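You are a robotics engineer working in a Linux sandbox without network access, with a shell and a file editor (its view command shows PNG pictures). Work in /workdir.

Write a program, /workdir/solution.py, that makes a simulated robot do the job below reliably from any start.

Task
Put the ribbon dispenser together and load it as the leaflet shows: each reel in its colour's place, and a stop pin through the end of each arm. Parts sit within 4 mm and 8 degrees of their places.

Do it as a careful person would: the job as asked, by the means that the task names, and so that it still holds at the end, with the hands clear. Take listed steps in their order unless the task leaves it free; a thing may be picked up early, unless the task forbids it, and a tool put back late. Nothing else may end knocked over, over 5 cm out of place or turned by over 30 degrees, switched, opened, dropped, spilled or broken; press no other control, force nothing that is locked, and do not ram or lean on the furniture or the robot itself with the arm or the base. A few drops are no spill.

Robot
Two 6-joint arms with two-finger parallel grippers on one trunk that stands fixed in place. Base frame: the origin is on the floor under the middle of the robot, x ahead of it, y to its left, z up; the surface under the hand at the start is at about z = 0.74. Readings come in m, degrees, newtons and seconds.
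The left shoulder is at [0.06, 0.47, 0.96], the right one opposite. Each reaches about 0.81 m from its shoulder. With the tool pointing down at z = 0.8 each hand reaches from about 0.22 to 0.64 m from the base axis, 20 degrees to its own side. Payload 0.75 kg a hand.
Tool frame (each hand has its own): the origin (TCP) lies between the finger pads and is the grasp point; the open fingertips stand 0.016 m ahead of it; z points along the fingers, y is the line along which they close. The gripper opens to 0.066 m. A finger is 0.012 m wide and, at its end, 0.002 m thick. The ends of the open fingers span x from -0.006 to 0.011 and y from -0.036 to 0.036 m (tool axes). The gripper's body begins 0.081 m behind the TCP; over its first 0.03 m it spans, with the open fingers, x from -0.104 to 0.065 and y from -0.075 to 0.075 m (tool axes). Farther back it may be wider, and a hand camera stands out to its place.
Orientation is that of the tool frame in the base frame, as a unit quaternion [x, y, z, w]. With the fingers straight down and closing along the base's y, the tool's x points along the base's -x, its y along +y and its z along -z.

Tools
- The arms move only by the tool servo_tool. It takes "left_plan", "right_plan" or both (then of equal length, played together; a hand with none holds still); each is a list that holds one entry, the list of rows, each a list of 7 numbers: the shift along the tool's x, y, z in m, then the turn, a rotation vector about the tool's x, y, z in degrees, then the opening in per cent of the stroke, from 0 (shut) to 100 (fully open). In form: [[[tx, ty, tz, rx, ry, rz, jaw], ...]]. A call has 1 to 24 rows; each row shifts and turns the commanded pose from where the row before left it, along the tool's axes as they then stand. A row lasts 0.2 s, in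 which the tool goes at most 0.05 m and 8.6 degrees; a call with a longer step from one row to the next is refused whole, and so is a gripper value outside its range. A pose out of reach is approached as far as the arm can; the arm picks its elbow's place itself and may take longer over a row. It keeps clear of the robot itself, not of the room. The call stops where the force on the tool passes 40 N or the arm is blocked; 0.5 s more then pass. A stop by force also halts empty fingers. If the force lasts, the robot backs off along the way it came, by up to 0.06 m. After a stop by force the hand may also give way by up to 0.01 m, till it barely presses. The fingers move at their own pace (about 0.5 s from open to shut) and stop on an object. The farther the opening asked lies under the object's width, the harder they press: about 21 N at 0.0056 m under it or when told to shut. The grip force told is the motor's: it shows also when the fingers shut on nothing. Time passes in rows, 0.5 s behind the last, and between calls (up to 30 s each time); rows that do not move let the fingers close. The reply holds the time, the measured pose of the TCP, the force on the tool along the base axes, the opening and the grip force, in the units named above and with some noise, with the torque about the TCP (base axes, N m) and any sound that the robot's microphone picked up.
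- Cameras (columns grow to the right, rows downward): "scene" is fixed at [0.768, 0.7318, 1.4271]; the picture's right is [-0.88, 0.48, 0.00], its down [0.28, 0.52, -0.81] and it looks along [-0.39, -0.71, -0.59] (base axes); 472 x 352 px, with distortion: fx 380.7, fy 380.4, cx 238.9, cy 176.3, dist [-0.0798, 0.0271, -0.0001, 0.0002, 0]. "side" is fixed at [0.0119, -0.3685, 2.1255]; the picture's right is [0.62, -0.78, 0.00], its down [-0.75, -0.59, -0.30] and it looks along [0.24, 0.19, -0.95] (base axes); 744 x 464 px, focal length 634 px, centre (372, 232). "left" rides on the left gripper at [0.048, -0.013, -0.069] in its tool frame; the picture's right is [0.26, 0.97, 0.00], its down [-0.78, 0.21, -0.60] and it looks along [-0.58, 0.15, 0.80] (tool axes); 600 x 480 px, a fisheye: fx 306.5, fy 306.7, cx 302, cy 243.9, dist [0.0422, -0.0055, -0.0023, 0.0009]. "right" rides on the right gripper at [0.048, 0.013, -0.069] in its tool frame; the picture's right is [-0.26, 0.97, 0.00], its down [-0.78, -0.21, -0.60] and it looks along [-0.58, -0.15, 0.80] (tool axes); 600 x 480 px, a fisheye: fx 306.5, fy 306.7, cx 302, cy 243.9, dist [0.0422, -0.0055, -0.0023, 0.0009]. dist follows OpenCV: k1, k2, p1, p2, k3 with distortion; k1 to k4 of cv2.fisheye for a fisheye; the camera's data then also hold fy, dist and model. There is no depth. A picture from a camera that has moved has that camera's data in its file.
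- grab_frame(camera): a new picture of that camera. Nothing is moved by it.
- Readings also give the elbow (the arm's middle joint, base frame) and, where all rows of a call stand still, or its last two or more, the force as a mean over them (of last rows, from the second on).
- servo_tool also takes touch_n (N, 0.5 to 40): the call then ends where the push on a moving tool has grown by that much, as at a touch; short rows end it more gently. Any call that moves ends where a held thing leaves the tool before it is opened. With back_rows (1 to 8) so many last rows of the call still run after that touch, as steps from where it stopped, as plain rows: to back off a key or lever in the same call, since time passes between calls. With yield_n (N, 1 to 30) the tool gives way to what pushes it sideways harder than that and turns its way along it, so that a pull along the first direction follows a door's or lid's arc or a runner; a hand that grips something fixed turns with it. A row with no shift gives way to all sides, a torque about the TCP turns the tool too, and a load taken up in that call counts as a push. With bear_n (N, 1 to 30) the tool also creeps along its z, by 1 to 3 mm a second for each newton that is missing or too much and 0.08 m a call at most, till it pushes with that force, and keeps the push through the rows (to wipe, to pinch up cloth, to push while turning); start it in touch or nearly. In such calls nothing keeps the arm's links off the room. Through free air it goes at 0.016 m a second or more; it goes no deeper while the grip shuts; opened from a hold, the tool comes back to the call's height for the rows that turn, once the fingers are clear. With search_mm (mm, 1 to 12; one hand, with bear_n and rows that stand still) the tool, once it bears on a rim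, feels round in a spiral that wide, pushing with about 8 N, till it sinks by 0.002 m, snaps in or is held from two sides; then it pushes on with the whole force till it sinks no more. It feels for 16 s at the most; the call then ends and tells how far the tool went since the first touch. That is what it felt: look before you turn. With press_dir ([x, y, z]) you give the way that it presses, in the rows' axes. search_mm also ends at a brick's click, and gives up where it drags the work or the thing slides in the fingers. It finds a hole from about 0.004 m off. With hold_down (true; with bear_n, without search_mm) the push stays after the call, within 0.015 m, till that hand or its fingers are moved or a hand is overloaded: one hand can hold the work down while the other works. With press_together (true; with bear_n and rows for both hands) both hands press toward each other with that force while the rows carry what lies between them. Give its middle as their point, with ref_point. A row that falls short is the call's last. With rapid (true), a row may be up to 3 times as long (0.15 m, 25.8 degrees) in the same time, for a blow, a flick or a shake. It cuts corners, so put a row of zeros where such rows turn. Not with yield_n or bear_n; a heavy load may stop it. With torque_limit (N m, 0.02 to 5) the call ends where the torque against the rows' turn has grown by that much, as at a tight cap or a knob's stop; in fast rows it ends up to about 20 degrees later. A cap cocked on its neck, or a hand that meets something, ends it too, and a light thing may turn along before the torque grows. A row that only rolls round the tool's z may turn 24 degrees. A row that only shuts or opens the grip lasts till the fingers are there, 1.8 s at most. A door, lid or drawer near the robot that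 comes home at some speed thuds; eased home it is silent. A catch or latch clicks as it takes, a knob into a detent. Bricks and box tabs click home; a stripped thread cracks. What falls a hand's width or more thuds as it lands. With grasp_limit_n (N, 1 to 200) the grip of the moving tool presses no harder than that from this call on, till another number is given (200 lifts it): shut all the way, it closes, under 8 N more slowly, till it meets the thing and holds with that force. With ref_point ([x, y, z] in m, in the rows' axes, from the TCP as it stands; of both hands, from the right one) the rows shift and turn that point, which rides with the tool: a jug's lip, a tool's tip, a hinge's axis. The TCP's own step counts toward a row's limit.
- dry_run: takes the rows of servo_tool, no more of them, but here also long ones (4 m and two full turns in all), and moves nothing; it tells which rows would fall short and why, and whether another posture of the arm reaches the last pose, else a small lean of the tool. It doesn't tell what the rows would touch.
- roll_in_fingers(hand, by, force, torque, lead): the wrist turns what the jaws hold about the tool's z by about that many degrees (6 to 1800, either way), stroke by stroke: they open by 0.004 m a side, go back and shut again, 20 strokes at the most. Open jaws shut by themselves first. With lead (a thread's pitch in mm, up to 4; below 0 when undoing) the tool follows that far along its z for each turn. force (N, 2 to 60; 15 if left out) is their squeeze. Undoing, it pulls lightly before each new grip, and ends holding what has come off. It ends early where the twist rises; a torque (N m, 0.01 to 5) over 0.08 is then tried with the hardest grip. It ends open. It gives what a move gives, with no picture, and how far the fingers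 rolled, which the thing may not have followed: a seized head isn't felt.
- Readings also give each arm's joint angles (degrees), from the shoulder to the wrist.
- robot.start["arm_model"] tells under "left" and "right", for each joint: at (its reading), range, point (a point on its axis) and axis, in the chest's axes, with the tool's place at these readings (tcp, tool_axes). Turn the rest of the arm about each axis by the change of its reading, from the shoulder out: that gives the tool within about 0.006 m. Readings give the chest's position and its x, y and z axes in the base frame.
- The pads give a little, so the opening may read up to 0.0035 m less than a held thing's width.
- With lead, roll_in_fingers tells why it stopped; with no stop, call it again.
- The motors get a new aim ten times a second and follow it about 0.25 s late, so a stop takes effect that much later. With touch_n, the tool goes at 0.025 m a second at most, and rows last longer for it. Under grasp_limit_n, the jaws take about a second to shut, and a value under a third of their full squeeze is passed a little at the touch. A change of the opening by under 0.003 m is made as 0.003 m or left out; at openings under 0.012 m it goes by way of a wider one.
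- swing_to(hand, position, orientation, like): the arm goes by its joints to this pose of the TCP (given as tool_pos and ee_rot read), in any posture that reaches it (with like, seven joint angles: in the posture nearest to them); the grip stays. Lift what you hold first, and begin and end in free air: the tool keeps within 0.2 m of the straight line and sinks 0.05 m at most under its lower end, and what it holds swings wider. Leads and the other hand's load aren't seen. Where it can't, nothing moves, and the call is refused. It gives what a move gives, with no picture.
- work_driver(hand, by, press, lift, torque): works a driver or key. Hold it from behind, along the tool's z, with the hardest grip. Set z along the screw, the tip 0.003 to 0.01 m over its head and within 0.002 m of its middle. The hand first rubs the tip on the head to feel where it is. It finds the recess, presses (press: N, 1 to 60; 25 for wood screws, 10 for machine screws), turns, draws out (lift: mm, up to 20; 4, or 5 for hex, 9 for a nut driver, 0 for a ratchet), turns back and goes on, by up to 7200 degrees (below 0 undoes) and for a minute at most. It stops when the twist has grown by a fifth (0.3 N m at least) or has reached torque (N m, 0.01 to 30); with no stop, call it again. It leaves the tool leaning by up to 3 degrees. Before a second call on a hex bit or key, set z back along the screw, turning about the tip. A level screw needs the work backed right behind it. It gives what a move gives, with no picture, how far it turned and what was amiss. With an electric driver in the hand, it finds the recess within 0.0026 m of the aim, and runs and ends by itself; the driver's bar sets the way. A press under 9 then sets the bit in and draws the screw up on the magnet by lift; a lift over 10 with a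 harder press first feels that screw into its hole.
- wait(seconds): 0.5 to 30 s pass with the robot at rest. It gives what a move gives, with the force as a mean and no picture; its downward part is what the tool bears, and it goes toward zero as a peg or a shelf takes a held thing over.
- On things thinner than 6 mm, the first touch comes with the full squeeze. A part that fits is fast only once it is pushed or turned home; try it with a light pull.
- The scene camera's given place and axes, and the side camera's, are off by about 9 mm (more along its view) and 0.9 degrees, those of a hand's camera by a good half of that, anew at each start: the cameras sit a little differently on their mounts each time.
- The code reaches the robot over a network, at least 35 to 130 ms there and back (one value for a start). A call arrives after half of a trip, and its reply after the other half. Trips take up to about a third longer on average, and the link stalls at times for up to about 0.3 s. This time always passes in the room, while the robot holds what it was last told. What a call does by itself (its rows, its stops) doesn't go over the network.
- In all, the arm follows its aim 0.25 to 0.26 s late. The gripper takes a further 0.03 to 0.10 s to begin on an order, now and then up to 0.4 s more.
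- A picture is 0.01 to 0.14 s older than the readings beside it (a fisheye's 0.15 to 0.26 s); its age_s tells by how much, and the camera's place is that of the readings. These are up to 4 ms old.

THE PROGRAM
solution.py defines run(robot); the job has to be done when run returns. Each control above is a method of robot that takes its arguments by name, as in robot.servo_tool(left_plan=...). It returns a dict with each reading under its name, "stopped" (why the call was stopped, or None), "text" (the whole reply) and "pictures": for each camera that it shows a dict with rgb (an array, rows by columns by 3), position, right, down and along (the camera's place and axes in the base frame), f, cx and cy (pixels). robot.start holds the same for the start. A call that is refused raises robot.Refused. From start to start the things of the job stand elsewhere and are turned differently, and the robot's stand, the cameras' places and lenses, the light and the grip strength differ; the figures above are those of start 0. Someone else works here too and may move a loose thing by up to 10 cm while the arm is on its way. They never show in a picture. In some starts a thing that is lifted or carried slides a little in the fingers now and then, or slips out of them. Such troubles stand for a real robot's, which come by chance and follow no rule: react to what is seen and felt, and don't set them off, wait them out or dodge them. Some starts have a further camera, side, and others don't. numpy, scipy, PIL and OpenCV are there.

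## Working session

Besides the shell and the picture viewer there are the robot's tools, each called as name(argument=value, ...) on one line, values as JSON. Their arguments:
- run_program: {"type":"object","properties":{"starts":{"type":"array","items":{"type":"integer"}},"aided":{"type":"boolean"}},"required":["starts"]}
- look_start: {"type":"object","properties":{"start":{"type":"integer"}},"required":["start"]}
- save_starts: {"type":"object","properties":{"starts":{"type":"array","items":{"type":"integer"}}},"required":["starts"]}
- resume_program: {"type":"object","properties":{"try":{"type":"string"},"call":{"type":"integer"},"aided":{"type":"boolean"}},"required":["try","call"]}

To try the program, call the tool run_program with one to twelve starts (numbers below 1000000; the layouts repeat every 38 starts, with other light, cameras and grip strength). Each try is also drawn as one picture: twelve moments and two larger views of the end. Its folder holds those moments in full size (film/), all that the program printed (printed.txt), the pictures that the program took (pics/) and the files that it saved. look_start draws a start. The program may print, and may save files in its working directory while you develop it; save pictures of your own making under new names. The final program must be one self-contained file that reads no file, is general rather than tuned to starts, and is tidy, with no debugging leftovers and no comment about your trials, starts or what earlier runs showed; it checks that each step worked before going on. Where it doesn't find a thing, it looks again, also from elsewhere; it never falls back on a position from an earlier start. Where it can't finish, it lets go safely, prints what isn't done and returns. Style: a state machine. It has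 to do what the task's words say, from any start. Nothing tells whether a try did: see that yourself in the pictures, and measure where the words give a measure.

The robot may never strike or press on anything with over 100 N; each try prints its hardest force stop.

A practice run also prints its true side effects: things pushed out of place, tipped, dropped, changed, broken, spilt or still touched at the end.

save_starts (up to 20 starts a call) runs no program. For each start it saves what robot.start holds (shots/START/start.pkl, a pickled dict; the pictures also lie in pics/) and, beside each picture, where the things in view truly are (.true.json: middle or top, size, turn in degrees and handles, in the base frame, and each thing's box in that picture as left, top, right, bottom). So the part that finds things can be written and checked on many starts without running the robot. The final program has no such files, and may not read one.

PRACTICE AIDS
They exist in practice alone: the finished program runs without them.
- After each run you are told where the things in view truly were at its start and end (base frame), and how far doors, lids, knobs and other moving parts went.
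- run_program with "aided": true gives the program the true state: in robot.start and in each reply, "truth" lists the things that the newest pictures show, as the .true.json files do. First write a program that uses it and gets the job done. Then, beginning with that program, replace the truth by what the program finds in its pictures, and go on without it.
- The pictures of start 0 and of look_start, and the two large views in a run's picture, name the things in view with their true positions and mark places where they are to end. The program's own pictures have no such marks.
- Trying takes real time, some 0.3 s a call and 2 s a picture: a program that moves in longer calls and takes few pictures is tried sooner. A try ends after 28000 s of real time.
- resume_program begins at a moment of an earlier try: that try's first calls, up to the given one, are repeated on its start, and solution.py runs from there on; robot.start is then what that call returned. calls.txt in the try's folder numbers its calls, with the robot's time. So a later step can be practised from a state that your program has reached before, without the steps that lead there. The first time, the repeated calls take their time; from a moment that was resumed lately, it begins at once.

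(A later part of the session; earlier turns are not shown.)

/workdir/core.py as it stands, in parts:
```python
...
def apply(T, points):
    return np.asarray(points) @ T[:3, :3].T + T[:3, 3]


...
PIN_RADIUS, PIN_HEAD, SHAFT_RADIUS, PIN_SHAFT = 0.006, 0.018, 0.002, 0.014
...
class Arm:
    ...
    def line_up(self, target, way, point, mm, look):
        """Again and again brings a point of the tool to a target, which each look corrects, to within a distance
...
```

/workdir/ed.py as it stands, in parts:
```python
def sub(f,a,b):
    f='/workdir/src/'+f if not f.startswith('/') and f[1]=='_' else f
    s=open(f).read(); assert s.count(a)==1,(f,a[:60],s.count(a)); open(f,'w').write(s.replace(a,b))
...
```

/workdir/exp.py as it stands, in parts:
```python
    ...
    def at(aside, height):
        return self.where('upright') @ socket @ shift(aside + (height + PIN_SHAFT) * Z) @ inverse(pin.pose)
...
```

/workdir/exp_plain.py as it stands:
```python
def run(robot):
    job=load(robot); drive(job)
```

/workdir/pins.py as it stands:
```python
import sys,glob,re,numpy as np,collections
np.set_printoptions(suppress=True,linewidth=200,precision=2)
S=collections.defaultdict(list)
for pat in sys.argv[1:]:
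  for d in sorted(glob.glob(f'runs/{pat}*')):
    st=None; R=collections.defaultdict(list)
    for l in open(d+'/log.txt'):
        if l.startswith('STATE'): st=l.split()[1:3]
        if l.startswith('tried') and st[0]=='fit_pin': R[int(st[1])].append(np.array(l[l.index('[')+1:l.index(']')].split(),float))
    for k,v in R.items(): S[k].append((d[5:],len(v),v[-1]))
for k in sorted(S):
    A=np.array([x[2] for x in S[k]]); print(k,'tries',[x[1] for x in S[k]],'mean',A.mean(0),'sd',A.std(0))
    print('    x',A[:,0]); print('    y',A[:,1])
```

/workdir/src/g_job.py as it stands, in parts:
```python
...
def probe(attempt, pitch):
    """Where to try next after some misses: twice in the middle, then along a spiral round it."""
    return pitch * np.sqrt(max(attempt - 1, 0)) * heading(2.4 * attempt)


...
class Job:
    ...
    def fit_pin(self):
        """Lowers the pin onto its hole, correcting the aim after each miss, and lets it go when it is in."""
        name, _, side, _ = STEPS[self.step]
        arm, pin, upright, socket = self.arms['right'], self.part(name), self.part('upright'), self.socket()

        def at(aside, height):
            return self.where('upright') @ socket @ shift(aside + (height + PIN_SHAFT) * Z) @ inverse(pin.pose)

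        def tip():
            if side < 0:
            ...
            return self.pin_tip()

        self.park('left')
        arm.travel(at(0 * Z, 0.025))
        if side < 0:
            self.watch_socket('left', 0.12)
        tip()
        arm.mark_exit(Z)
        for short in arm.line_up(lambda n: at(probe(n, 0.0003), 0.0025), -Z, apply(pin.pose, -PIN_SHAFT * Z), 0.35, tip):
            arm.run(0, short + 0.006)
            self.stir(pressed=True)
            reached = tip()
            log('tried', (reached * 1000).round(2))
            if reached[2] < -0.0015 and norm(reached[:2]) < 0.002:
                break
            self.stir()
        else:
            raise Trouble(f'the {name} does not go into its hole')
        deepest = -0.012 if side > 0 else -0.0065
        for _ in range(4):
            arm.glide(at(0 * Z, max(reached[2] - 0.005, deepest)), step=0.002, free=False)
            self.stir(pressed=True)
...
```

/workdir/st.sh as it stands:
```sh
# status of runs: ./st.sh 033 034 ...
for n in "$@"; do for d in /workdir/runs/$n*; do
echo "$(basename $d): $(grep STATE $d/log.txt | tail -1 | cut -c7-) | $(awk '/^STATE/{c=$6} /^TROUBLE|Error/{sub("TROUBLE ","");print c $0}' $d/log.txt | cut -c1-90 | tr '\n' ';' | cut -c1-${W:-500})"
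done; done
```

```bash
cd /workdir && grep -E "^@@|Trace|Error" runs/048_start31/log.txt | cut -c1-140
```

```text
@@ pre [ 0.95 -0.51  2.47] tried [ 1.1  -0.46 -1.22] 0.49 [-0.43  0.1 ]
@@ pre [0.86 0.1  2.14] tried [ 0.65 -0.03 -1.25] 0.03 [-0.15  0.  ]
@@ pre [ 0.51 -0.26  2.17] tried [ 0.99 -0.35 -1.04] 0.36 [-0.29  0.52]
@@ pre [0.23 0.02 3.48] tried [ 0.65 -0.22 -2.5 ] 0.0 [-0.24  0.01]
@@ pre [1.16 0.25 1.48] tried [ 1.13  0.31 -0.11] 0.67 [0.01 0.9 ]
@@ pre [ 1.23 -0.24  2.75] tried [ 3.23 -0.11 -0.12] 0.84 [-0.05  0.93]
@@ pre [-1.11  0.19  3.27] tried [ 0.38  0.02 -2.23] 0.3 [-0.22  0.23]
@@ pre [-1.17  0.02  2.33] tried [ 0.27  0.23 -1.22] 0.88 [-0.1   0.86]
@@ pre [ 1.25 -0.11  2.16] tried [ 1.13  0.33 -0.79] 0.54 [-0.08  0.76]
@@ pre [ 0.94 -0.21  2.58] tried [ 1.32  0.84 -0.42] 0.75 [0.1  2.74]
@@ pre [ 0.18 -0.08  2.2 ] tried [ 0.63 -0.2  -2.17] 0.07 [-0.14  0.34]
@@ pre [-0.03 -0.23  2.14] tried [ 0.73  0.15 -1.36] 0.62 [-0.08  0.78]
@@ pre [-0.47 -0.44  2.98] tried [-0.11 -0.26 -2.96] 0.0 [-0.15  0.17]
@@ pre [-0.23 -0.34  2.71] tried [ 0.17 -0.3  -2.32] 0.56 [-0.08  0.59]
@@ pre [0.69 0.22 2.71] tried [ 0.94  0.17 -0.69] 1.12 [-0.04  0.9 ]
@@ pre [ 0.65 -0.26  2.45] tried [ 1.5  -0.61 -0.72] 0.97 [-0.09  1.29]
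@@ pre [ 0.38 -0.49  3.51] tried [ 1.07 -0.36 -1.53] 1.03 [-0.31  1.43]
@@ pre [0.96 0.27 1.83] tried [ 0.77  0.44 -0.91] 0.72 [-0.11  0.75]
@@ pre [ 1.96 -0.02  2.43] tried [ 3.23 -0.3  -0.09] 0.87 [-0.1   0.89]
@@ pre [1.83 0.04 3.41] tried [ 3.44 -0.47 -0.21] 0.8 [-0.31  0.71]
```

```bash
cd /workdir && cat > e_tmp.py <<'E'
from ed import *
sub('g_job.py','''        """Lowers the pin onto its hole, correcting the aim after each miss, and lets it go when it is in."""''',
'''        """Lowers the pin onto its hole, changing the aim after each miss, and lets it go when it is in.

        The aim lies a little toward the rod's end: that way the upright rocks, and so gives way to the pin."""''')
sub('g_job.py','''        for short in arm.line_up(lambda n: at(probe(n, 0.0003), 0.0025), -Z, apply(pin.pose, -PIN_SHAFT * Z), 0.35, tip):''',
'''        outward, point = -0.0004 * side * X, apply(pin.pose, -PIN_SHAFT * Z)
        for short in arm.line_up(lambda n: at(outward + probe(n, 0.00025), 0.0025), -Z, point, 0.35, tip):''')
sub('g_job.py','if reached[2] < -0.0015 and','if reached[2] < -0.0017 and')
E
python3 e_tmp.py && cp exp_plain.py exp.py && python3 build.py && python3 build.py exp.py && python3 -c "import solution;print('ok')"; cat src/d_world.py
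```

```text
ok


# ---------------------------------------------------------------- the estimate of robot and parts

FIT_ERROR = spread(0.12, 0.12)
WANDER = spread(0.5, 0.12)


def standing_doubt(shape, mm, degrees):
    """The covariance of a part that stands flat at a known level."""
    return spread(np.array([mm, mm, 0.5]), np.array([0.15, 0.15, 0.1 if shape.round else degrees]))


def sliding(mm, degrees):
    """The covariance of a slide over a level top."""
    return spread(np.array([mm, mm, 0]), np.array([0, 0, degrees]))


class Node:
    """A frame whose pose in its parent's frame is part of the filter's state."""

    def __init__(self, name, parent, pose, columns, shape=None):
        self.name, self.parent, self.pose, self.columns, self.shape = name, parent, pose, columns, shape
        self.lost = False


class Chain:
    """An arm's joints as a frame: their readings are known, their offsets are part of the filter's state."""

    def __init__(self, hand, parent, columns):
        self.hand, self.parent, self.columns = hand, parent, columns
        self.joints, self.offsets, self.width = np.zeros(6), np.zeros(6), STROKE

    @property
    def pose(self):
        return forward(self.hand, self.joints + self.offsets)


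class World:
    """A Kalman filter over a tree of frames: the arms' errors, the cameras' mounts and the parts' poses."""

    def __init__(self):
        self.covariance, self.nodes, self.parts, self.fences = np.zeros((0, 0)), [], [], []
        self.random = np.random.default_rng(0)
        self.chain, self.tool, self.camera = {}, {}, {}
        for hand, s in SIDE.items():
            base = self.add(hand + ' base', None, np.eye(4), spread(1.5 * (1 + 0.3 * s), 0.05))
            self.chain[hand] = Chain(hand, base, self.grow(np.diag(rad([0.8, 1, 1.2, 2, 2.5, 2.5]) ** 2)))
            self.tool[hand] = self.add(hand + ' tool', self.chain[hand], np.eye(4), WANDER)
            self.camera[hand] = self.add(hand + ' camera', self.tool[hand], CAMERA_MOUNT[hand],
                                         spread(np.array([3.5, 3.5, 6]), 0.45))

    def grow(self, covariance):
        n = len(self.covariance)
        self.covariance = np.pad(self.covariance, (0, 6))
        self.covariance[n:, n:] = covariance
        return slice(n, n + 6)

    def add(self, name, parent, pose, covariance, shape=None):
        node = Node(name, parent, pose, self.grow(covariance), shape)
        self.nodes.append(node)
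        if shape is not None:
            self.parts.append(node)
        return node

    def discard(self, part):
        self.parts.remove(part)
        self.nodes.remove(part)
        self.covariance = np.delete(np.delete(self.covariance, part.columns, 0), part.columns, 1)
        for node in self.nodes:
            if node.columns.start > part.columns.start:
                node.columns = slice(node.columns.start - 6, node.columns.start)

    def pose(self, node, within=None):
        T = np.eye(4)
        while node is not None:
            T, node = node.pose @ T, node.parent
        return T if within is None else inverse(self.pose(within)) @ T

    def slope(self, node, within=None):
        """How a frame's pose, in the base frame or within another frame, depends on the filter's state."""
        J, T, link = np.zeros((6, len(self.covariance))), np.eye(4), node
        while link is not None:
            own = jacobian(link.hand, link.joints + link.offsets) if isinstance(link, Chain) else np.eye(6)
            J[:, link.columns] = adjoint(inverse(T)) @ own
            T, link = link.pose @ T, link.parent
        return J if within is None else J - adjoint(inverse(T) @ self.pose(within)) @ self.slope(within)

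    def doubt(self, node, within=None):
        J = self.slope(node, within)
        return J @ self.covariance @ J.T

    def correct(self, J, prior, twist, posterior):
        """Takes in that a pose with the slope J and the covariance prior was found at twist, with posterior."""
        gain = self.covariance @ J.T @ np.linalg.inv(prior)
        self.covariance = self.covariance - gain @ (prior - posterior) @ gain.T
        self.covariance = (self.covariance + self.covariance.T) / 2
        change = gain @ twist
        for node in self.nodes:
            node.pose = node.pose @ nudge(change[node.columns])
        for chain in self.chain.values():
            chain.offsets = chain.offsets + change[chain.columns]

    def loosen(self, node, covariance):
        self.covariance[node.columns, node.columns] += covariance

    def put(self, node, parent, pose, covariance):
        """Forgets what was known of a frame's pose and starts from a new guess."""
        node.parent, node.pose, node.lost = parent, pose, False
        self.covariance[node.columns] = self.covariance[:, node.columns] = 0
        self.loosen(node, covariance)

    def reframe(self, node, T):
        """Gives a frame another of the poses in which its part looks the same."""
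        F = np.eye(len(self.covariance))
        F[node.columns, node.columns] = adjoint(inverse(T))
        node.pose, self.covariance = node.pose @ T, F @ self.covariance @ F.T

    def load(self, hand):
        """The part that a hand holds, or None."""
        return next((part for part in self.parts if part.parent is self.tool[hand]), None)

    def lose(self, part):
        """Takes in that a part has fallen: it is somewhere below."""
        self.put(part, None, standing(*self.pose(part)[:2, 3], TABLE), spread(1, 1))
        part.lost = True

    def track(self, hand, joints, width):
        """Takes in an arm's readings. The errors that its offsets don't explain change as the arm moves."""
        chain, tool = self.chain[hand], self.tool[hand]
        kept = np.exp(-norm(joints - chain.joints) / 1.0)
        chain.joints, chain.width = joints, width
        tool.pose = nudge(kept * twist_of(tool.pose))
        self.covariance[tool.columns] *= kept
        self.covariance[:, tool.columns] *= kept
        self.loosen(tool, (1 - kept ** 2) * WANDER)

    def tool_at(self, hand, joints):
        """Where the tool truly is when the joints read these angles."""
        chain = self.chain[hand]
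        return chain.parent.pose @ forward(hand, joints + chain.offsets) @ self.tool[hand].pose

    def joints_for(self, hand, T, margin=rad(2)):
        """What the joints read when the tool truly is at T, or None if that is out of reach."""
        chain = self.chain[hand]
        joints = solve(hand, inverse(chain.parent.pose) @ T @ inverse(self.tool[hand].pose))
        if joints is None or leeway(joints - chain.offsets) < margin:
            return None
        return joints - chain.offsets

    def screens(self, hand, but=None, parts=True, camera=None):
        """What may hide something from a hand's camera: the robot, the table and all parts but one."""
        back = inverse(self.pose(self.camera[hand]) if camera is None else camera)
        solids = [(back, np.array([[0, 0, 1, -TABLE]]), 0.002)]
        for part in self.parts if parts else ():
            if part is not but and not part.lost:
                solids += [(back @ self.pose(part), planes, 0.0008) for planes in part.shape.solids]
        shrink = 0.0005 if but is not None and but.parent is self.tool[hand] else -0.0015
        solids += [(inverse(self.camera[hand].pose), planes, shrink) for planes in Fingers(self.chain[hand].width).solids]
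        far = self.chain[OTHER[hand]]
        tool = back @ self.pose(self.tool[far.hand])
        solids += [(tool, planes, -0.0015) for planes in Fingers(far.width).solids]
        balls = np.vstack([carry(tool, hand_balls(far.width)), carry(back, arm_balls(far.hand, far.joints))])
        return Screens(solids, balls[balls[:, 3] > 0] * [1, 1, 1, 1.25])

    def fit(self, view, part, shape=None, doubt=None, guess=None):
        """Fits a part to a view, searching within a doubt or starting from a guess in the camera's frame."""
        camera = self.camera[view.hand]
        T, J = self.pose(part, camera), self.slope(part, camera)
        start = None if guess is None else twist_of(inverse(T) @ part.shape.nearest(guess, T))
        fit = Fit(view, shape or part.shape, T, J @ self.covariance @ J.T + FIT_ERROR, self.screens(view.hand, part),
                  self.random, doubt, start)
        fit.slope = J
        return fit

    def accept(self, fit, least=0.55):
        """Takes a fit in if it is good. Gives True, False, or None if the part is out of sight."""
        if fit.evidence < 6:
            return None
        if fit.support < least or fit.surprise > 30:
            return False
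        self.correct(fit.slope, fit.prior, fit.twist, fit.covariance)
        return True

    def observe(self, view, part, least=0.55):
        place = self.pose(part, self.camera[view.hand])[:3, 3]
        if angle_between(place, Z) > 1.1 + np.arctan2(part.shape.radius, norm(place)):
            return None
        return self.accept(self.fit(view, part), least)

    def begin(self, view):
        """Makes the view's readings the current ones, with the noise that they have."""
        self.track(view.hand, view.joints, view.width)
        self.loosen(self.tool[view.hand], spread(0.1, 0.05))

    def observe_fingers(self, view):
        return self.accept(self.fit(view, self.tool[view.hand], Fingers(view.width)))
```

run_program(starts=[236,230,233,238,243,244,245,247,250,248,258,239])

```text
start 236: the program ran to its end; ended at 137 s after 80 calls; force stops 0; side effects: none; picture: runs/049_start236/film.png
truly, at the start (base frame, m): dispenser foot middle [0.566, -0.017, 0.754], turned -85.0 degrees; dispenser upright middle [0.695, 0.274, 0.806], turned 156.0 degrees; ribbon reel middle [0.51, 0.396, 0.77], turned -99.0 degrees; ribbon reel middle [0.408, -0.406, 0.77], turned -93.0 degrees; ribbon reel middle [0.457, 0.318, 0.77], turned 43.0 degrees; ribbon reel middle [0.492, -0.41, 0.771], turned -93.0 degrees; ribbon reel middle [0.4, 0.239, 0.77], turned -99.0 degrees; ribbon reel middle [0.416, -0.234, 0.77], turned -93.0 degrees; ribbon reel middle [0.427, 0.409, 0.77], turned -99.0 degrees; ribbon reel middle [0.483, 0.226, 0.77], turned -99.0 degrees; ribbon reel middle [0.481, -0.315, 0.77], turned -142.0 degrees; ribbon reel middle [0.5, -0.238, 0.77], turned -93.0 degrees; stop pin middle [0.638, -0.255, 0.761], turned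 -93.0 degrees; stop pin middle [0.636, -0.305, 0.761], turned -93.0 degrees; stop pin middle [0.634, -0.355, 0.761], turned -93.0 degrees; stop pin middle [0.631, -0.405, 0.761], turned -93.0 degrees
truly, at the end (base frame, m): dispenser foot middle [0.461, -0.025, 0.754], turned -88.0 degrees; dispenser upright middle [0.695, 0.274, 0.806], turned 156.0 degrees; ribbon reel middle [0.51, 0.396, 0.77], turned -99.0 degrees; ribbon reel middle [0.408, -0.406, 0.77], turned -93.0 degrees; ribbon reel middle [0.457, 0.318, 0.77], turned 43.0 degrees; ribbon reel middle [0.492, -0.41, 0.771], turned -93.0 degrees; ribbon reel middle [0.4, 0.239, 0.77], turned -99.0 degrees; ribbon reel middle [0.416, -0.234, 0.77], turned -93.0 degrees; ribbon reel middle [0.427, 0.409, 0.77], turned -99.0 degrees; ribbon reel middle [0.483, 0.226, 0.77], turned -99.0 degrees; ribbon reel middle [0.481, -0.315, 0.77], turned -142.0 degrees; ribbon reel middle [0.5, -0.238, 0.77], turned -93.0 degrees; stop pin middle [0.638, -0.255, 0.761], turned -93.0 degrees; stop pin middle [0.636, -0.305, 0.761], turned -93.0 degrees; stop pin middle [0.634, -0.355, 0.761], turned -93.0 degrees; stop pin middle [0.631, -0.405, 0.761], turned -93.0 degrees
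undone: ['upright', 'cream', 'teal', 'pink', 'brown', 'first pin', 'second pin', 'yellow', 'green', 'orange', 'blue', 'red', 'purple', 'third pin', 'fourth pin']

start 230: the program ran to its end; ended at 1502 s after 1035 calls; force stops 0; side effects: none; picture: runs/049_start230/film.png
truly, at the start (base frame, m): dispenser foot middle [0.452, -0.035, 0.754], turned 10.0 degrees; dispenser upright middle [0.622, 0.309, 0.806], turned -24.0 degrees; ribbon reel middle [0.403, 0.434, 0.77], turned -88.0 degrees; ribbon reel middle [0.307, -0.371, 0.77], turned -90.0 degrees; ribbon reel middle [0.298, 0.359, 0.77], turned -87.0 degrees; ribbon reel middle [0.391, -0.371, 0.77], turned -90.0 degrees; ribbon reel middle [0.324, 0.259, 0.77], turned -88.0 degrees; ribbon reel middle [0.307, -0.199, 0.77], turned -90.0 degrees; ribbon reel middle [0.319, 0.431, 0.77], turned -88.0 degrees; ribbon reel middle [0.408, 0.262, 0.77], turned -88.0 degrees; ribbon reel middle [0.411, -0.28, 0.77], turned -41.0 degrees; ribbon reel middle [0.391, -0.199, 0.77], turned -90.0 degrees; stop pin middle [0.53, -0.21, 0.761], turned -90.0 degrees; stop pin middle [0.53, -0.26, 0.761], turned -90.0 degrees; stop pin middle [0.53, -0.31, 0.761], turned -90.0 degrees; stop pin middle [0.53, -0.36, 0.761], turned -90.0 degrees
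truly, at the end (base frame, m): dispenser foot middle [0.369, -0.001, 0.754], turned 87.0 degrees; dispenser upright middle [0.369, -0.001, 0.814], turned -93.0 degrees; ribbon reel middle [0.321, 0.023, 0.81], turned 177.0 degrees; ribbon reel middle [0.322, 0.049, 0.81], turned -3.0 degrees; ribbon reel middle [0.323, 0.074, 0.81], turned 177.0 degrees; ribbon reel middle [0.318, -0.02, 0.81], turned -3.0 degrees; ribbon reel middle [0.317, -0.045, 0.81], turned -3.0 degrees; ribbon reel middle [0.315, -0.07, 0.81], turned -3.0 degrees; ribbon reel middle [0.42, 0.018, 0.855], turned 177.0 degrees; ribbon reel middle [0.422, 0.043, 0.855], turned 177.0 degrees; ribbon reel middle [0.418, -0.025, 0.855], turned -3.0 degrees; ribbon reel middle [0.416, -0.05, 0.855], turned -3.0 degrees; stop pin middle [0.314, -0.091, 0.819], turned 7.0 degrees; stop pin middle [0.325, 0.095, 0.819], turned 17.0 degrees; stop pin middle [0.423, 0.064, 0.864], turned 28.0 degrees; reel board middle [0.44, 0.349, 0.749], turned -88.0 degrees
undone: []

start 233: the program ran to its end; ended at 1307 s after 460 calls; force stops 0; side effects: none; picture: runs/049_start233/film.png
truly, at the start (base frame, m): dispenser foot middle [0.457, 0.02, 0.754], turned -118.0 degrees; dispenser upright middle [0.615, 0.333, 0.806], turned -159.0 degrees; ribbon reel middle [0.379, 0.459, 0.77], turned -85.0 degrees; ribbon reel middle [0.321, -0.381, 0.77], turned -87.0 degrees; ribbon reel middle [0.303, 0.366, 0.77], turned -85.0 degrees; ribbon reel middle [0.405, -0.376, 0.77], turned -87.0 degrees; ribbon reel middle [0.31, 0.281, 0.77], turned -85.0 degrees; ribbon reel middle [0.311, -0.21, 0.77], turned -87.0 degrees; ribbon reel middle [0.295, 0.452, 0.77], turned -85.0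 degrees; ribbon reel middle [0.393, 0.288, 0.77], turned -85.0 degrees; ribbon reel middle [0.316, -0.296, 0.77], turned -87.0 degrees; ribbon reel middle [0.395, -0.205, 0.77], turned -87.0 degrees; stop pin middle [0.535, -0.208, 0.761], turned -87.0 degrees; stop pin middle [0.538, -0.257, 0.761], turned -87.0 degrees; stop pin middle [0.54, -0.307, 0.761], turned -87.0 degrees; stop pin middle [0.543, -0.357, 0.761], turned -87.0 degrees
truly, at the end (base frame, m): dispenser foot middle [0.357, 0.001, 0.754], turned -88.0 degrees; dispenser upright middle [0.679, 0.283, 0.799], turned -165.0 degrees; ribbon reel middle [0.379, 0.459, 0.77], turned -85.0 degrees; ribbon reel middle [0.321, -0.381, 0.77], turned -87.0 degrees; ribbon reel middle [0.303, 0.366, 0.77], turned -85.0 degrees; ribbon reel middle [0.405, -0.376, 0.77], turned -87.0 degrees; ribbon reel middle [0.31, 0.281, 0.77], turned -85.0 degrees; ribbon reel middle [0.311, -0.21, 0.77], turned -87.0 degrees; ribbon reel middle [0.295, 0.452, 0.77], turned -85.0 degrees; ribbon reel middle [0.393, 0.288, 0.77], turned -85.0 degrees; ribbon reel middle [0.316, -0.296, 0.77], turned -87.0 degrees; ribbon reel middle [0.395, -0.205, 0.77], turned -87.0 degrees; stop pin middle [0.535, -0.208, 0.761], turned -87.0 degrees; stop pin middle [0.538, -0.257, 0.761], turned -87.0 degrees; stop pin middle [0.54, -0.307, 0.761], turned -87.0 degrees; stop pin middle [0.543, -0.357, 0.761], turned -87.0 degrees
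undone: ['upright', 'cream', 'teal', 'pink', 'brown', 'first pin', 'second pin', 'yellow', 'green', 'orange', 'blue', 'red', 'purple', 'third pin', 'fourth pin']

start 238: the program ran to its end; ended at 1223 s after 752 calls; force stops 0; side effects: none; picture: runs/049_start238/film.png
truly, at the start (base frame, m): dispenser foot middle [0.496, -0.036, 0.754], turned -97.0 degrees; dispenser upright middle [0.671, 0.246, 0.806], turned -152.0 degrees; ribbon reel middle [0.461, 0.367, 0.77], turned -92.0 degrees; ribbon reel middle [0.362, -0.427, 0.77], turned -88.0 degrees; ribbon reel middle [0.377, 0.268, 0.77], turned 81.0 degrees; ribbon reel middle [0.446, -0.424, 0.77], turned -88.0 degrees; ribbon reel middle [0.371, 0.199, 0.77], turned -92.0 degrees; ribbon reel middle [0.355, -0.255, 0.77], turned -88.0 degrees; ribbon reel middle [0.377, 0.37, 0.77], turned -92.0 degrees; ribbon reel middle [0.455, 0.195, 0.771], turned -92.0 degrees; ribbon reel middle [0.358, -0.341, 0.77], turned -88.0 degrees; ribbon reel middle [0.439, -0.252, 0.77], turned -88.0 degrees; stop pin middle [0.578, -0.258, 0.761], turned -88.0 degrees; stop pin middle [0.58, -0.308, 0.761], turned -88.0 degrees; stop pin middle [0.582, -0.358, 0.761], turned -88.0 degrees; stop pin middle [0.584, -0.407, 0.761], turned -88.0 degrees
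truly, at the end (base frame, m): dispenser foot middle [0.414, -0.015, 0.754], turned -92.0 degrees; dispenser upright middle [0.414, -0.015, 0.814], turned -92.0 degrees; ribbon reel middle [0.365, 0.009, 0.81], turned 178.0 degrees; ribbon reel middle [0.366, 0.034, 0.81], turned -2.0 degrees; ribbon reel middle [0.367, 0.059, 0.81], turned 178.0 degrees; ribbon reel middle [0.363, -0.034, 0.81], turned -2.0 degrees; ribbon reel middle [0.362, -0.06, 0.81], turned 178.0 degrees; ribbon reel middle [0.361, -0.085, 0.81], turned -2.0 degrees; ribbon reel middle [0.465, 0.005, 0.855], turned 178.0 degrees; ribbon reel middle [0.466, 0.03, 0.855], turned 178.0 degrees; ribbon reel middle [0.463, -0.039, 0.855], turned -1.0 degrees; ribbon reel middle [0.462, -0.064, 0.855], turned -1.0 degrees; stop pin middle [0.461, -0.084, 0.864], turned 9.0 degrees; stop pin middle [0.368, 0.08, 0.819], turned 20.0 degrees; stop pin middle [0.36, -0.106, 0.819], turned 29.0 degrees; reel and pin board middle [0.476, -0.338, 0.749], turned -88.0 degrees
undone: []

start 243: the program ran to its end; ended at 976 s after 614 calls; force stops 1, the hardest at 40 N; side effects: rr blue is still touched; picture: runs/049_start243/film.png
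truly, at the start (base frame, m): dispenser foot middle [0.447, -0.042, 0.754], turned 134.0 degrees; dispenser upright middle [0.608, 0.298, 0.806], turned 70.0 degrees; ribbon reel middle [0.391, 0.371, 0.77], turned -90.0 degrees; ribbon reel middle [0.294, -0.408, 0.77], turned -92.0 degrees; ribbon reel middle [0.297, 0.285, 0.77], turned 147.0 degrees; ribbon reel middle [0.378, -0.411, 0.77], turned -92.0 degrees; ribbon reel middle [0.307, 0.199, 0.77], turned -90.0 degrees; ribbon reel middle [0.3, -0.236, 0.77], turned -92.0 degrees; ribbon reel middle [0.307, 0.371, 0.77], turned -90.0 degrees; ribbon reel middle [0.391, 0.199, 0.77], turned -90.0 degrees; ribbon reel middle [0.297, -0.322, 0.77], turned -92.0 degrees; ribbon reel middle [0.384, -0.239, 0.77], turned -92.0 degrees; stop pin middle [0.523, -0.255, 0.761], turned -92.0 degrees; stop pin middle [0.521, -0.305, 0.761], turned -92.0 degrees; stop pin middle [0.519, -0.355, 0.761], turned -92.0 degrees; stop pin middle [0.517, -0.405, 0.761], turned -92.0 degrees
truly, at the end (base frame, m): dispenser foot middle [0.353, 0.015, 0.754], turned 86.0 degrees; dispenser upright middle [0.353, 0.013, 0.814], turned -94.0 degrees; ribbon reel middle [0.304, 0.038, 0.811], turned 177.0 degrees; ribbon reel middle [0.306, 0.063, 0.812], turned -12.0 degrees; ribbon reel middle [0.297, 0.285, 0.77], turned 147.0 degrees; ribbon reel middle [0.301, -0.005, 0.81], turned -3.0 degrees; ribbon reel middle [0.305, -0.092, 0.838], turned 155.0 degrees; ribbon reel middle [0.299, -0.236, 0.77], turned -92.0 degrees; ribbon reel middle [0.404, 0.03, 0.856], turned 177.0 degrees; ribbon reel middle [0.405, 0.055, 0.857], turned 176.0 degrees; ribbon reel middle [0.401, -0.013, 0.855], turned -1.0 degrees; ribbon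 reel middle [0.4, -0.038, 0.854], turned -3.0 degrees; stop pin middle [0.522, -0.256, 0.761], turned -92.0 degrees; stop pin middle [0.519, -0.306, 0.761], turned -92.0 degrees; stop pin middle [0.406, 0.076, 0.866], turned 26.0 degrees; stop pin middle [0.398, -0.059, 0.862], turned 32.0 degrees
undone: ['blue', 'red', 'purple', 'third pin', 'fourth pin']

start 244: the program ran to its end; ended at 1401 s after 920 calls; force stops 0; side effects: none; picture: runs/049_start244/film.png
truly, at the start (base frame, m): dispenser foot middle [0.484, 0.075, 0.754], turned -180.0 degrees; dispenser upright middle [0.589, 0.272, 0.806], turned -11.0 degrees; ribbon reel middle [0.404, 0.432, 0.77], turned -97.0 degrees; ribbon reel middle [0.312, -0.358, 0.77], turned -92.0 degrees; ribbon reel middle [0.31, 0.358, 0.77], turned -97.0 degrees; ribbon reel middle [0.396, -0.361, 0.771], turned -92.0 degrees; ribbon reel middle [0.299, 0.272, 0.77], turned -97.0 degrees; ribbon reel middle [0.317, -0.186, 0.77], turned -92.0 degrees; ribbon reel middle [0.321, 0.443, 0.77], turned -97.0 degrees; ribbon reel middle [0.383, 0.262, 0.77], turned -97.0 degrees; ribbon reel middle [0.362, -0.276, 0.77], turned 0.0 degrees; ribbon reel middle [0.401, -0.189, 0.77], turned -92.0 degrees; stop pin middle [0.54, -0.205, 0.761], turned -92.0 degrees; stop pin middle [0.538, -0.255, 0.761], turned -92.0 degrees; stop pin middle [0.537, -0.305, 0.761], turned -92.0 degrees; reel and pin board middle [0.432, -0.276, 0.749], turned -92.0 degrees
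truly, at the end (base frame, m): dispenser foot middle [0.356, -0.021, 0.754], turned -89.0 degrees; dispenser upright middle [0.356, -0.021, 0.814], turned -89.0 degrees; ribbon reel middle [0.306, -0.001, 0.81], turned -179.0 degrees; ribbon reel middle [0.305, 0.024, 0.81], turned 1.0 degrees; ribbon reel middle [0.305, 0.049, 0.81], turned -179.0 degrees; ribbon reel middle [0.306, -0.044, 0.81], turned 1.0 degrees; ribbon reel middle [0.306, -0.069, 0.81], turned -179.0 degrees; ribbon reel middle [0.307, -0.094, 0.81], turned 1.0 degrees; ribbon reel middle [0.406, 0.001, 0.855], turned -179.0 degrees; ribbon reel middle [0.405, 0.026, 0.855], turned -179.0 degrees; ribbon reel middle [0.406, -0.042, 0.855], turned 1.0 degrees; ribbon reel middle [0.406, -0.067, 0.855], turned 1.0 degrees; stop pin middle [0.308, -0.115, 0.819], turned 10.0 degrees; stop pin middle [0.405, 0.047, 0.864], turned 18.0 degrees; stop pin middle [0.305, 0.071, 0.819], turned 28.0 degrees; reel board middle [0.427, 0.343, 0.749], turned -97.0 degrees
undone: []

start 245: the program ran to its end; ended at 1281 s after 759 calls; force stops 0; side effects: none; picture: runs/049_start245/film.png
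truly, at the start (base frame, m): dispenser foot middle [0.459, 0.013, 0.754], turned -166.0 degrees; dispenser upright middle [0.594, 0.26, 0.806], turned 172.0 degrees; ribbon reel middle [0.382, 0.424, 0.77], turned -89.0 degrees; ribbon reel middle [0.295, -0.362, 0.77], turned -90.0 degrees; ribbon reel middle [0.3, 0.336, 0.77], turned -89.0 degrees; ribbon reel middle [0.379, -0.363, 0.771], turned -90.0 degrees; ribbon reel middle [0.302, 0.25, 0.77], turned -89.0 degrees; ribbon reel middle [0.296, -0.19, 0.77], turned -90.0 degrees; ribbon reel middle [0.298, 0.422, 0.77], turned -89.0 degrees; ribbon reel middle [0.386, 0.252, 0.77], turned -89.0 degrees; ribbon reel middle [0.319, -0.274, 0.77], turned 50.0 degrees; ribbon reel middle [0.38, -0.191, 0.77], turned -90.0 degrees; stop pin middle [0.519, -0.202, 0.761], turned -90.0 degrees; stop pin middle [0.519, -0.252, 0.761], turned -90.0 degrees; stop pin middle [0.519, -0.302, 0.761], turned -90.0 degrees; stop pin middle [0.518, -0.352, 0.761], turned -90.0 degrees
truly, at the end (base frame, m): dispenser foot middle [0.345, 0.002, 0.754], turned -93.0 degrees; dispenser upright middle [0.345, 0.002, 0.814], turned -93.0 degrees; ribbon reel middle [0.296, 0.026, 0.81], turned 177.0 degrees; ribbon reel middle [0.297, 0.051, 0.81], turned -3.0 degrees; ribbon reel middle [0.298, 0.077, 0.81], turned 177.0 degrees; ribbon reel middle [0.294, -0.017, 0.81], turned -3.0 degrees; ribbon reel middle [0.293, -0.042, 0.81], turned -3.0 degrees; ribbon reel middle [0.291, -0.067, 0.81], turned -3.0 degrees; ribbon reel middle [0.396, 0.021, 0.855], turned 177.0 degrees; ribbon reel middle [0.397, 0.046, 0.855], turned 177.0 degrees; ribbon reel middle [0.394, -0.022, 0.855], turned 177.0 degrees; ribbon reel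 middle [0.392, -0.047, 0.855], turned -3.0 degrees; stop pin middle [0.29, -0.089, 0.819], turned -4.0 degrees; stop pin middle [0.299, 0.098, 0.819], turned 6.0 degrees; stop pin middle [0.391, -0.068, 0.864], turned 17.0 degrees; stop pin middle [0.398, 0.067, 0.864], turned 27.0 degrees
undone: []

start 247: the program ran to its end; ended at 1303 s after 851 calls; force stops 0; side effects: none; picture: runs/049_start247/film.png
truly, at the start (base frame, m): dispenser foot middle [0.445, -0.007, 0.754], turned -171.0 degrees; dispenser upright middle [0.63, 0.279, 0.806], turned 106.0 degrees; ribbon reel middle [0.415, 0.376, 0.77], turned -91.0 degrees; ribbon reel middle [0.298, -0.401, 0.77], turned -92.0 degrees; ribbon reel middle [0.298, 0.279, 0.77], turned -14.0 degrees; ribbon reel middle [0.382, -0.404, 0.77], turned -92.0 degrees; ribbon reel middle [0.327, 0.206, 0.77], turned -91.0 degrees; ribbon reel middle [0.305, -0.229, 0.77], turned -92.0 degrees; ribbon reel middle [0.331, 0.378, 0.77], turned -91.0 degrees; ribbon reel middle [0.411, 0.204, 0.77], turned -91.0 degrees; ribbon reel middle [0.302, -0.315, 0.77], turned -92.0 degrees; ribbon reel middle [0.389, -0.232, 0.77], turned -92.0 degrees; stop pin middle [0.527, -0.248, 0.761], turned -92.0 degrees; stop pin middle [0.525, -0.298, 0.761], turned -92.0 degrees; stop pin middle [0.523, -0.348, 0.761], turned -92.0 degrees; stop pin middle [0.522, -0.398, 0.761], turned -92.0 degrees
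truly, at the end (base frame, m): dispenser foot middle [0.366, 0.004, 0.754], turned -94.0 degrees; dispenser upright middle [0.366, 0.003, 0.814], turned -94.0 degrees; ribbon reel middle [0.317, 0.028, 0.81], turned 176.0 degrees; ribbon reel middle [0.319, 0.054, 0.81], turned -4.0 degrees; ribbon reel middle [0.321, 0.079, 0.81], turned -4.0 degrees; ribbon reel middle [0.314, -0.015, 0.81], turned -4.0 degrees; ribbon reel middle [0.312, -0.04, 0.81], turned 176.0 degrees; ribbon reel middle [0.311, -0.065, 0.81], turned -4.0 degrees; ribbon reel middle [0.417, 0.021, 0.855], turned 176.0 degrees; ribbon reel middle [0.419, 0.046, 0.855], turned 176.0 degrees; ribbon reel middle [0.414, -0.022, 0.855], turned -4.0 degrees; ribbon reel middle [0.412, -0.047, 0.855], turned -4.0 degrees; stop pin middle [0.309, -0.086, 0.819], turned -68.0 degrees; stop pin middle [0.411, -0.067, 0.864], turned -66.0 degrees; stop pin middle [0.322, 0.1, 0.819], turned -66.0 degrees; stop pin middle [0.42, 0.067, 0.864], turned -67.0 degrees
undone: []

start 250: the program ran to its end; ended at 1258 s after 830 calls; force stops 0; side effects: none; picture: runs/049_start250/film.png
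truly, at the start (base frame, m): dispenser foot middle [0.459, 0.007, 0.754], turned -84.0 degrees; dispenser upright middle [0.624, 0.313, 0.806], turned 52.0 degrees; ribbon reel middle [0.405, 0.453, 0.77], turned -91.0 degrees; ribbon reel middle [0.305, -0.351, 0.77], turned -93.0 degrees; ribbon reel middle [0.352, 0.377, 0.77], turned 134.0 degrees; ribbon reel middle [0.388, -0.356, 0.77], turned -93.0 degrees; ribbon reel middle [0.317, 0.283, 0.77], turned -91.0 degrees; ribbon reel middle [0.314, -0.179, 0.77], turned -93.0 degrees; ribbon reel middle [0.321, 0.455, 0.77], turned -91.0 degrees; ribbon reel middle [0.401, 0.281, 0.771], turned -91.0 degrees; ribbon reel middle [0.389, -0.26, 0.77], turned 46.0 degrees; ribbon reel middle [0.398, -0.184, 0.77], turned -93.0 degrees; stop pin middle [0.536, -0.203, 0.761], turned -93.0 degrees; stop pin middle [0.534, -0.253, 0.761], turned -93.0 degrees; stop pin middle [0.531, -0.303, 0.761], turned -93.0 degrees; stop pin middle [0.528, -0.353, 0.761], turned -93.0 degrees
truly, at the end (base frame, m): dispenser foot middle [0.371, 0.003, 0.754], turned -88.0 degrees; dispenser upright middle [0.371, 0.003, 0.814], turned -88.0 degrees; ribbon reel middle [0.321, 0.023, 0.81], turned -178.0 degrees; ribbon reel middle [0.32, 0.049, 0.81], turned 2.0 degrees; ribbon reel middle [0.319, 0.074, 0.81], turned 2.0 degrees; ribbon reel middle [0.322, -0.02, 0.81], turned 2.0 degrees; ribbon reel middle [0.322, -0.045, 0.81], turned 2.0 degrees; ribbon reel middle [0.323, -0.07, 0.81], turned 2.0 degrees; ribbon reel middle [0.421, 0.026, 0.855], turned -178.0 degrees; ribbon reel middle [0.42, 0.051, 0.855], turned -178.0 degrees; ribbon reel middle [0.422, -0.017, 0.855], turned 2.0 degrees; ribbon reel middle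 [0.423, -0.042, 0.855], turned 2.0 degrees; stop pin middle [0.324, -0.092, 0.819], turned -50.0 degrees; stop pin middle [0.419, 0.072, 0.864], turned -61.0 degrees; stop pin middle [0.318, 0.095, 0.819], turned -61.0 degrees; stop pin middle [0.423, -0.063, 0.864], turned -51.0 degrees
undone: []

start 248: the program ran to its end; ended at 1227 s after 787 calls; force stops 0; side effects: none; picture: runs/049_start248/film.png
truly, at the start (base frame, m): dispenser foot middle [0.628, 0.1, 0.754], turned -3.0 degrees; dispenser upright middle [0.591, 0.366, 0.81], turned -83.0 degrees; ribbon reel middle [0.471, 0.439, 0.77], turned -83.0 degrees; ribbon reel middle [0.407, -0.371, 0.77], turned -90.0 degrees; ribbon reel middle [0.377, 0.327, 0.77], turned 106.0 degrees; ribbon reel middle [0.491, -0.371, 0.77], turned -90.0 degrees; ribbon reel middle [0.408, 0.258, 0.77], turned -83.0 degrees; ribbon reel middle [0.407, -0.199, 0.77], turned -90.0 degrees; ribbon reel middle [0.388, 0.429, 0.77], turned -83.0 degrees; ribbon reel middle [0.491, 0.268, 0.77], turned -83.0 degrees; ribbon reel middle [0.407, -0.285, 0.77], turned -90.0 degrees; ribbon reel middle [0.491, -0.199, 0.77], turned -90.0 degrees; stop pin middle [0.63, -0.21, 0.761], turned -90.0 degrees; stop pin middle [0.63, -0.26, 0.761], turned -90.0 degrees; stop pin middle [0.63, -0.31, 0.761], turned -90.0 degrees; stop pin middle [0.63, -0.36, 0.761], turned -90.0 degrees
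truly, at the end (base frame, m): dispenser foot middle [0.454, -0.016, 0.754], turned 87.0 degrees; dispenser upright middle [0.454, -0.016, 0.814], turned -93.0 degrees; ribbon reel middle [0.405, 0.008, 0.81], turned 177.0 degrees; ribbon reel middle [0.407, 0.033, 0.81], turned -3.0 degrees; ribbon reel middle [0.408, 0.058, 0.81], turned -4.0 degrees; ribbon reel middle [0.403, -0.035, 0.81], turned 177.0 degrees; ribbon reel middle [0.401, -0.06, 0.81], turned 177.0 degrees; ribbon reel middle [0.4, -0.085, 0.81], turned -3.0 degrees; ribbon reel middle [0.505, 0.002, 0.855], turned 177.0 degrees; ribbon reel middle [0.506, 0.027, 0.855], turned 177.0 degrees; ribbon reel middle [0.503, -0.041, 0.855], turned -3.0 degrees; ribbon reel middle [0.501, -0.066, 0.855], turned -3.0 degrees; stop pin middle [0.499, -0.087, 0.864], turned -35.0 degrees; stop pin middle [0.508, 0.048, 0.864], turned -54.0 degrees; stop pin middle [0.399, -0.106, 0.819], turned -24.0 degrees; stop pin middle [0.409, 0.08, 0.819], turned -45.0 degrees
undone: []

start 258: the program ran to its end; ended at 1477 s after 997 calls; force stops 0; side effects: none; picture: runs/049_start258/film.png
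truly, at the start (base frame, m): dispenser foot middle [0.539, 0.013, 0.754], turned 105.0 degrees; dispenser upright middle [0.599, 0.284, 0.81], turned -89.0 degrees; ribbon reel middle [0.488, 0.369, 0.77], turned -89.0 degrees; ribbon reel middle [0.395, -0.414, 0.77], turned -90.0 degrees; ribbon reel middle [0.444, 0.282, 0.77], turned 68.0 degrees; ribbon reel middle [0.479, -0.414, 0.77], turned -90.0 degrees; ribbon reel middle [0.406, 0.196, 0.77], turned -89.0 degrees; ribbon reel middle [0.394, -0.242, 0.77], turned -90.0 degrees; ribbon reel middle [0.404, 0.368, 0.77], turned -89.0 degrees; ribbon reel middle [0.49, 0.197, 0.77], turned -89.0 degrees; ribbon reel middle [0.394, -0.328, 0.77], turned -90.0 degrees; ribbon reel middle [0.478, -0.242, 0.77], turned -90.0 degrees; stop pin middle [0.617, -0.252, 0.761], turned -90.0 degrees; stop pin middle [0.617, -0.302, 0.761], turned -90.0 degrees; stop pin middle [0.618, -0.352, 0.761], turned -90.0 degrees; stop pin middle [0.618, -0.402, 0.761], turned -90.0 degrees
truly, at the end (base frame, m): dispenser foot middle [0.457, -0.023, 0.754], turned 91.0 degrees; dispenser upright middle [0.457, -0.023, 0.814], turned -89.0 degrees; ribbon reel middle [0.406, -0.003, 0.81], turned -179.0 degrees; ribbon reel middle [0.406, 0.022, 0.81], turned 1.0 degrees; ribbon reel middle [0.405, 0.047, 0.81], turned 1.0 degrees; ribbon reel middle [0.407, -0.046, 0.81], turned 1.0 degrees; ribbon reel middle [0.408, -0.071, 0.81], turned -178.0 degrees; ribbon reel middle [0.408, -0.096, 0.81], turned 2.0 degrees; ribbon reel middle [0.506, 0.0, 0.855], turned -179.0 degrees; ribbon reel middle [0.506, 0.025, 0.855], turned -179.0 degrees; ribbon reel middle [0.507, -0.043, 0.855], turned 1.0 degrees; ribbon reel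 middle [0.508, -0.068, 0.855], turned 1.0 degrees; stop pin middle [0.505, 0.046, 0.864], turned -49.0 degrees; stop pin middle [0.405, 0.069, 0.819], turned 23.0 degrees; reel and pin board middle [0.511, -0.328, 0.749], turned -90.0 degrees; reel board middle [0.523, 0.284, 0.749], turned -89.0 degrees
undone: []

start 239: the program ran to its end; ended at 1499 s after 997 calls; force stops 0; side effects: none; picture: runs/049_start239/film.png
truly, at the start (base frame, m): dispenser foot middle [0.468, 0.046, 0.754], turned -8.0 degrees; dispenser upright middle [0.498, 0.348, 0.81], turned -89.0 degrees; ribbon reel middle [0.386, 0.432, 0.77], turned -89.0 degrees; ribbon reel middle [0.307, -0.371, 0.77], turned -90.0 degrees; ribbon reel middle [0.263, 0.34, 0.767], turned -51.0 degrees; ribbon reel middle [0.391, -0.371, 0.77], turned -90.0 degrees; ribbon reel middle [0.305, 0.259, 0.77], turned -89.0 degrees; ribbon reel middle [0.307, -0.199, 0.77], turned -90.0 degrees; ribbon reel middle [0.302, 0.431, 0.77], turned -89.0 degrees; ribbon reel middle [0.389, 0.26, 0.77], turned -89.0 degrees; ribbon reel middle [0.419, -0.286, 0.77], turned 101.0 degrees; ribbon reel middle [0.391, -0.199, 0.77], turned -90.0 degrees; stop pin middle [0.53, -0.21, 0.761], turned -90.0 degrees; stop pin middle [0.53, -0.26, 0.761], turned -90.0 degrees; stop pin middle [0.53, -0.31, 0.761], turned -90.0 degrees; stop pin middle [0.53, -0.36, 0.761], turned -90.0 degrees
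truly, at the end (base frame, m): dispenser foot middle [0.362, 0.011, 0.754], turned -84.0 degrees; dispenser upright middle [0.362, 0.011, 0.814], turned -84.0 degrees; ribbon reel middle [0.311, 0.027, 0.81], turned -174.0 degrees; ribbon reel middle [0.308, 0.052, 0.81], turned 6.0 degrees; ribbon reel middle [0.305, 0.078, 0.81], turned -175.0 degrees; ribbon reel middle [0.315, -0.016, 0.81], turned 6.0 degrees; ribbon reel middle [0.317, -0.041, 0.81], turned -174.0 degrees; ribbon reel middle [0.32, -0.066, 0.81], turned 6.0 degrees; ribbon reel middle [0.41, 0.037, 0.855], turned -174.0 degrees; ribbon reel middle [0.407, 0.062, 0.855], turned -174.0 degrees; ribbon reel middle [0.414, -0.006, 0.855], turned -174.0 degrees; ribbon reel middle [0.417, -0.03, 0.855], turned 6.0 degrees; stop pin middle [0.303, 0.099, 0.819], turned 16.0 degrees; stop pin middle [0.419, -0.051, 0.864], turned 16.0 degrees; stop pin middle [0.405, 0.083, 0.864], turned -56.0 degrees; stop pin middle [0.322, -0.087, 0.819], turned 36.0 degrees
undone: []
```

```bash
cd /workdir; W=520 ./st.sh 049; python3 pins.py 049 | grep tries
```

```text
049_start230: None 13 at call 1035, t=1501.8, cpu=148 | 
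049_start233: None 0 at call 460, t=1307.2, cpu=592 | 33,place_foot 0 the left hand is blocked;56,take_upright 0 the upright does not show where it should be;112,take_upright 0 the upright does not show where it should be;180,take_upright 0 the upright does not show where it should be;233,take_upright 0 the upright does not show where it should be;268,take_upright 0 the upright does not show where it should be;293,take_upright 0 the upright does not show where it should be;332,take_upright 0 the upright does not show where it should be;337,search 0 the upright is nowh
049_start236: None 0 at call 80, t=136.8, cpu=17 | 58,take_upright 0 the upright is out of reach;60,take_upright 0 the upright is out of reach;62,take_upright 0 the upright is out of reach;64,take_upright 0 the upright is out of reach;67,take_upright 0 the upright is out of reach;69,take_upright 0 the upright is out of reach;71,take_upright 0 the upright is out of reach;73,take_upright 0 the upright is out of reach;
049_start238: None 13 at call 752, t=1223.3, cpu=101 | 548,take_reel 10 the red does not show where it should be;
049_start239: None 13 at call 997, t=1498.5, cpu=138 | 135,take_reel 1 the teal does not show where it should be;340,fit_pin 5 the second pin has stuck;390,fit_pin 5 the second pin has stuck;428,fit_pin 5 the second pin has stuck;487,fit_pin 5 the second pin has stuck;511,fit_pin 5 the second pin has stuck;
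049_start243: recover 9 at call 614, t=975.7, cpu=98 | 51,take_upright 0 the upright does not show where it should be;64,seat_upright 0 the upright does not show where it should be;69,seat_upright 0 the upright does not show where it should be;73,seat_upright 0 the upright does not show where it should be;77,seat_upright 0 the upright does not show where it should be;90,take_upright 0 the upright does not show where it should be;101,seat_upright 0 the upright does not show where it should be;106,seat_upright 0 the upright does not show where it should be;110,seat_uprig
049_start244: None 13 at call 920, t=1401.2, cpu=131 | 213,take_reel 3 the brown does not show where it should be;570,thread_reel 10 the red does not go onto its rod;
049_start245: None 13 at call 759, t=1280.5, cpu=105 | 393,take_reel 7 the green does not show where it should be;
049_start247: None 13 at call 851, t=1302.5, cpu=121 | 357,take_reel 6 the yellow does not show where it should be;
049_start248: None 13 at call 787, t=1226.7, cpu=106 | 
049_start250: None 13 at call 830, t=1257.9, cpu=119 | 
049_start258: None 13 at call 997, t=1476.8, cpu=147 | 755,fit_pin 13 the fourth pin does not go into its hole;
4 tries [2, 1, 2, 1, 1, 1, 1, 1, 1, 2] mean [ 0.17  0.05 -4.06] sd [0.49 0.25 0.97]
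5 tries [1, 1, 9, 3, 1, 1, 1, 3, 1, 2] mean [ 0.05 -0.03 -2.98] sd [0.32 0.18 0.91]
12 tries [4, 1, 1, 1, 1, 1, 1, 3, 3] mean [-0.05  0.02 -3.23] sd [0.18 0.17 0.56]
13 tries [9, 3, 2, 2, 1, 5, 2, 2, 19] mean [ 0.34 -0.17 -2.89] sd [0.21 0.21 0.53]
```

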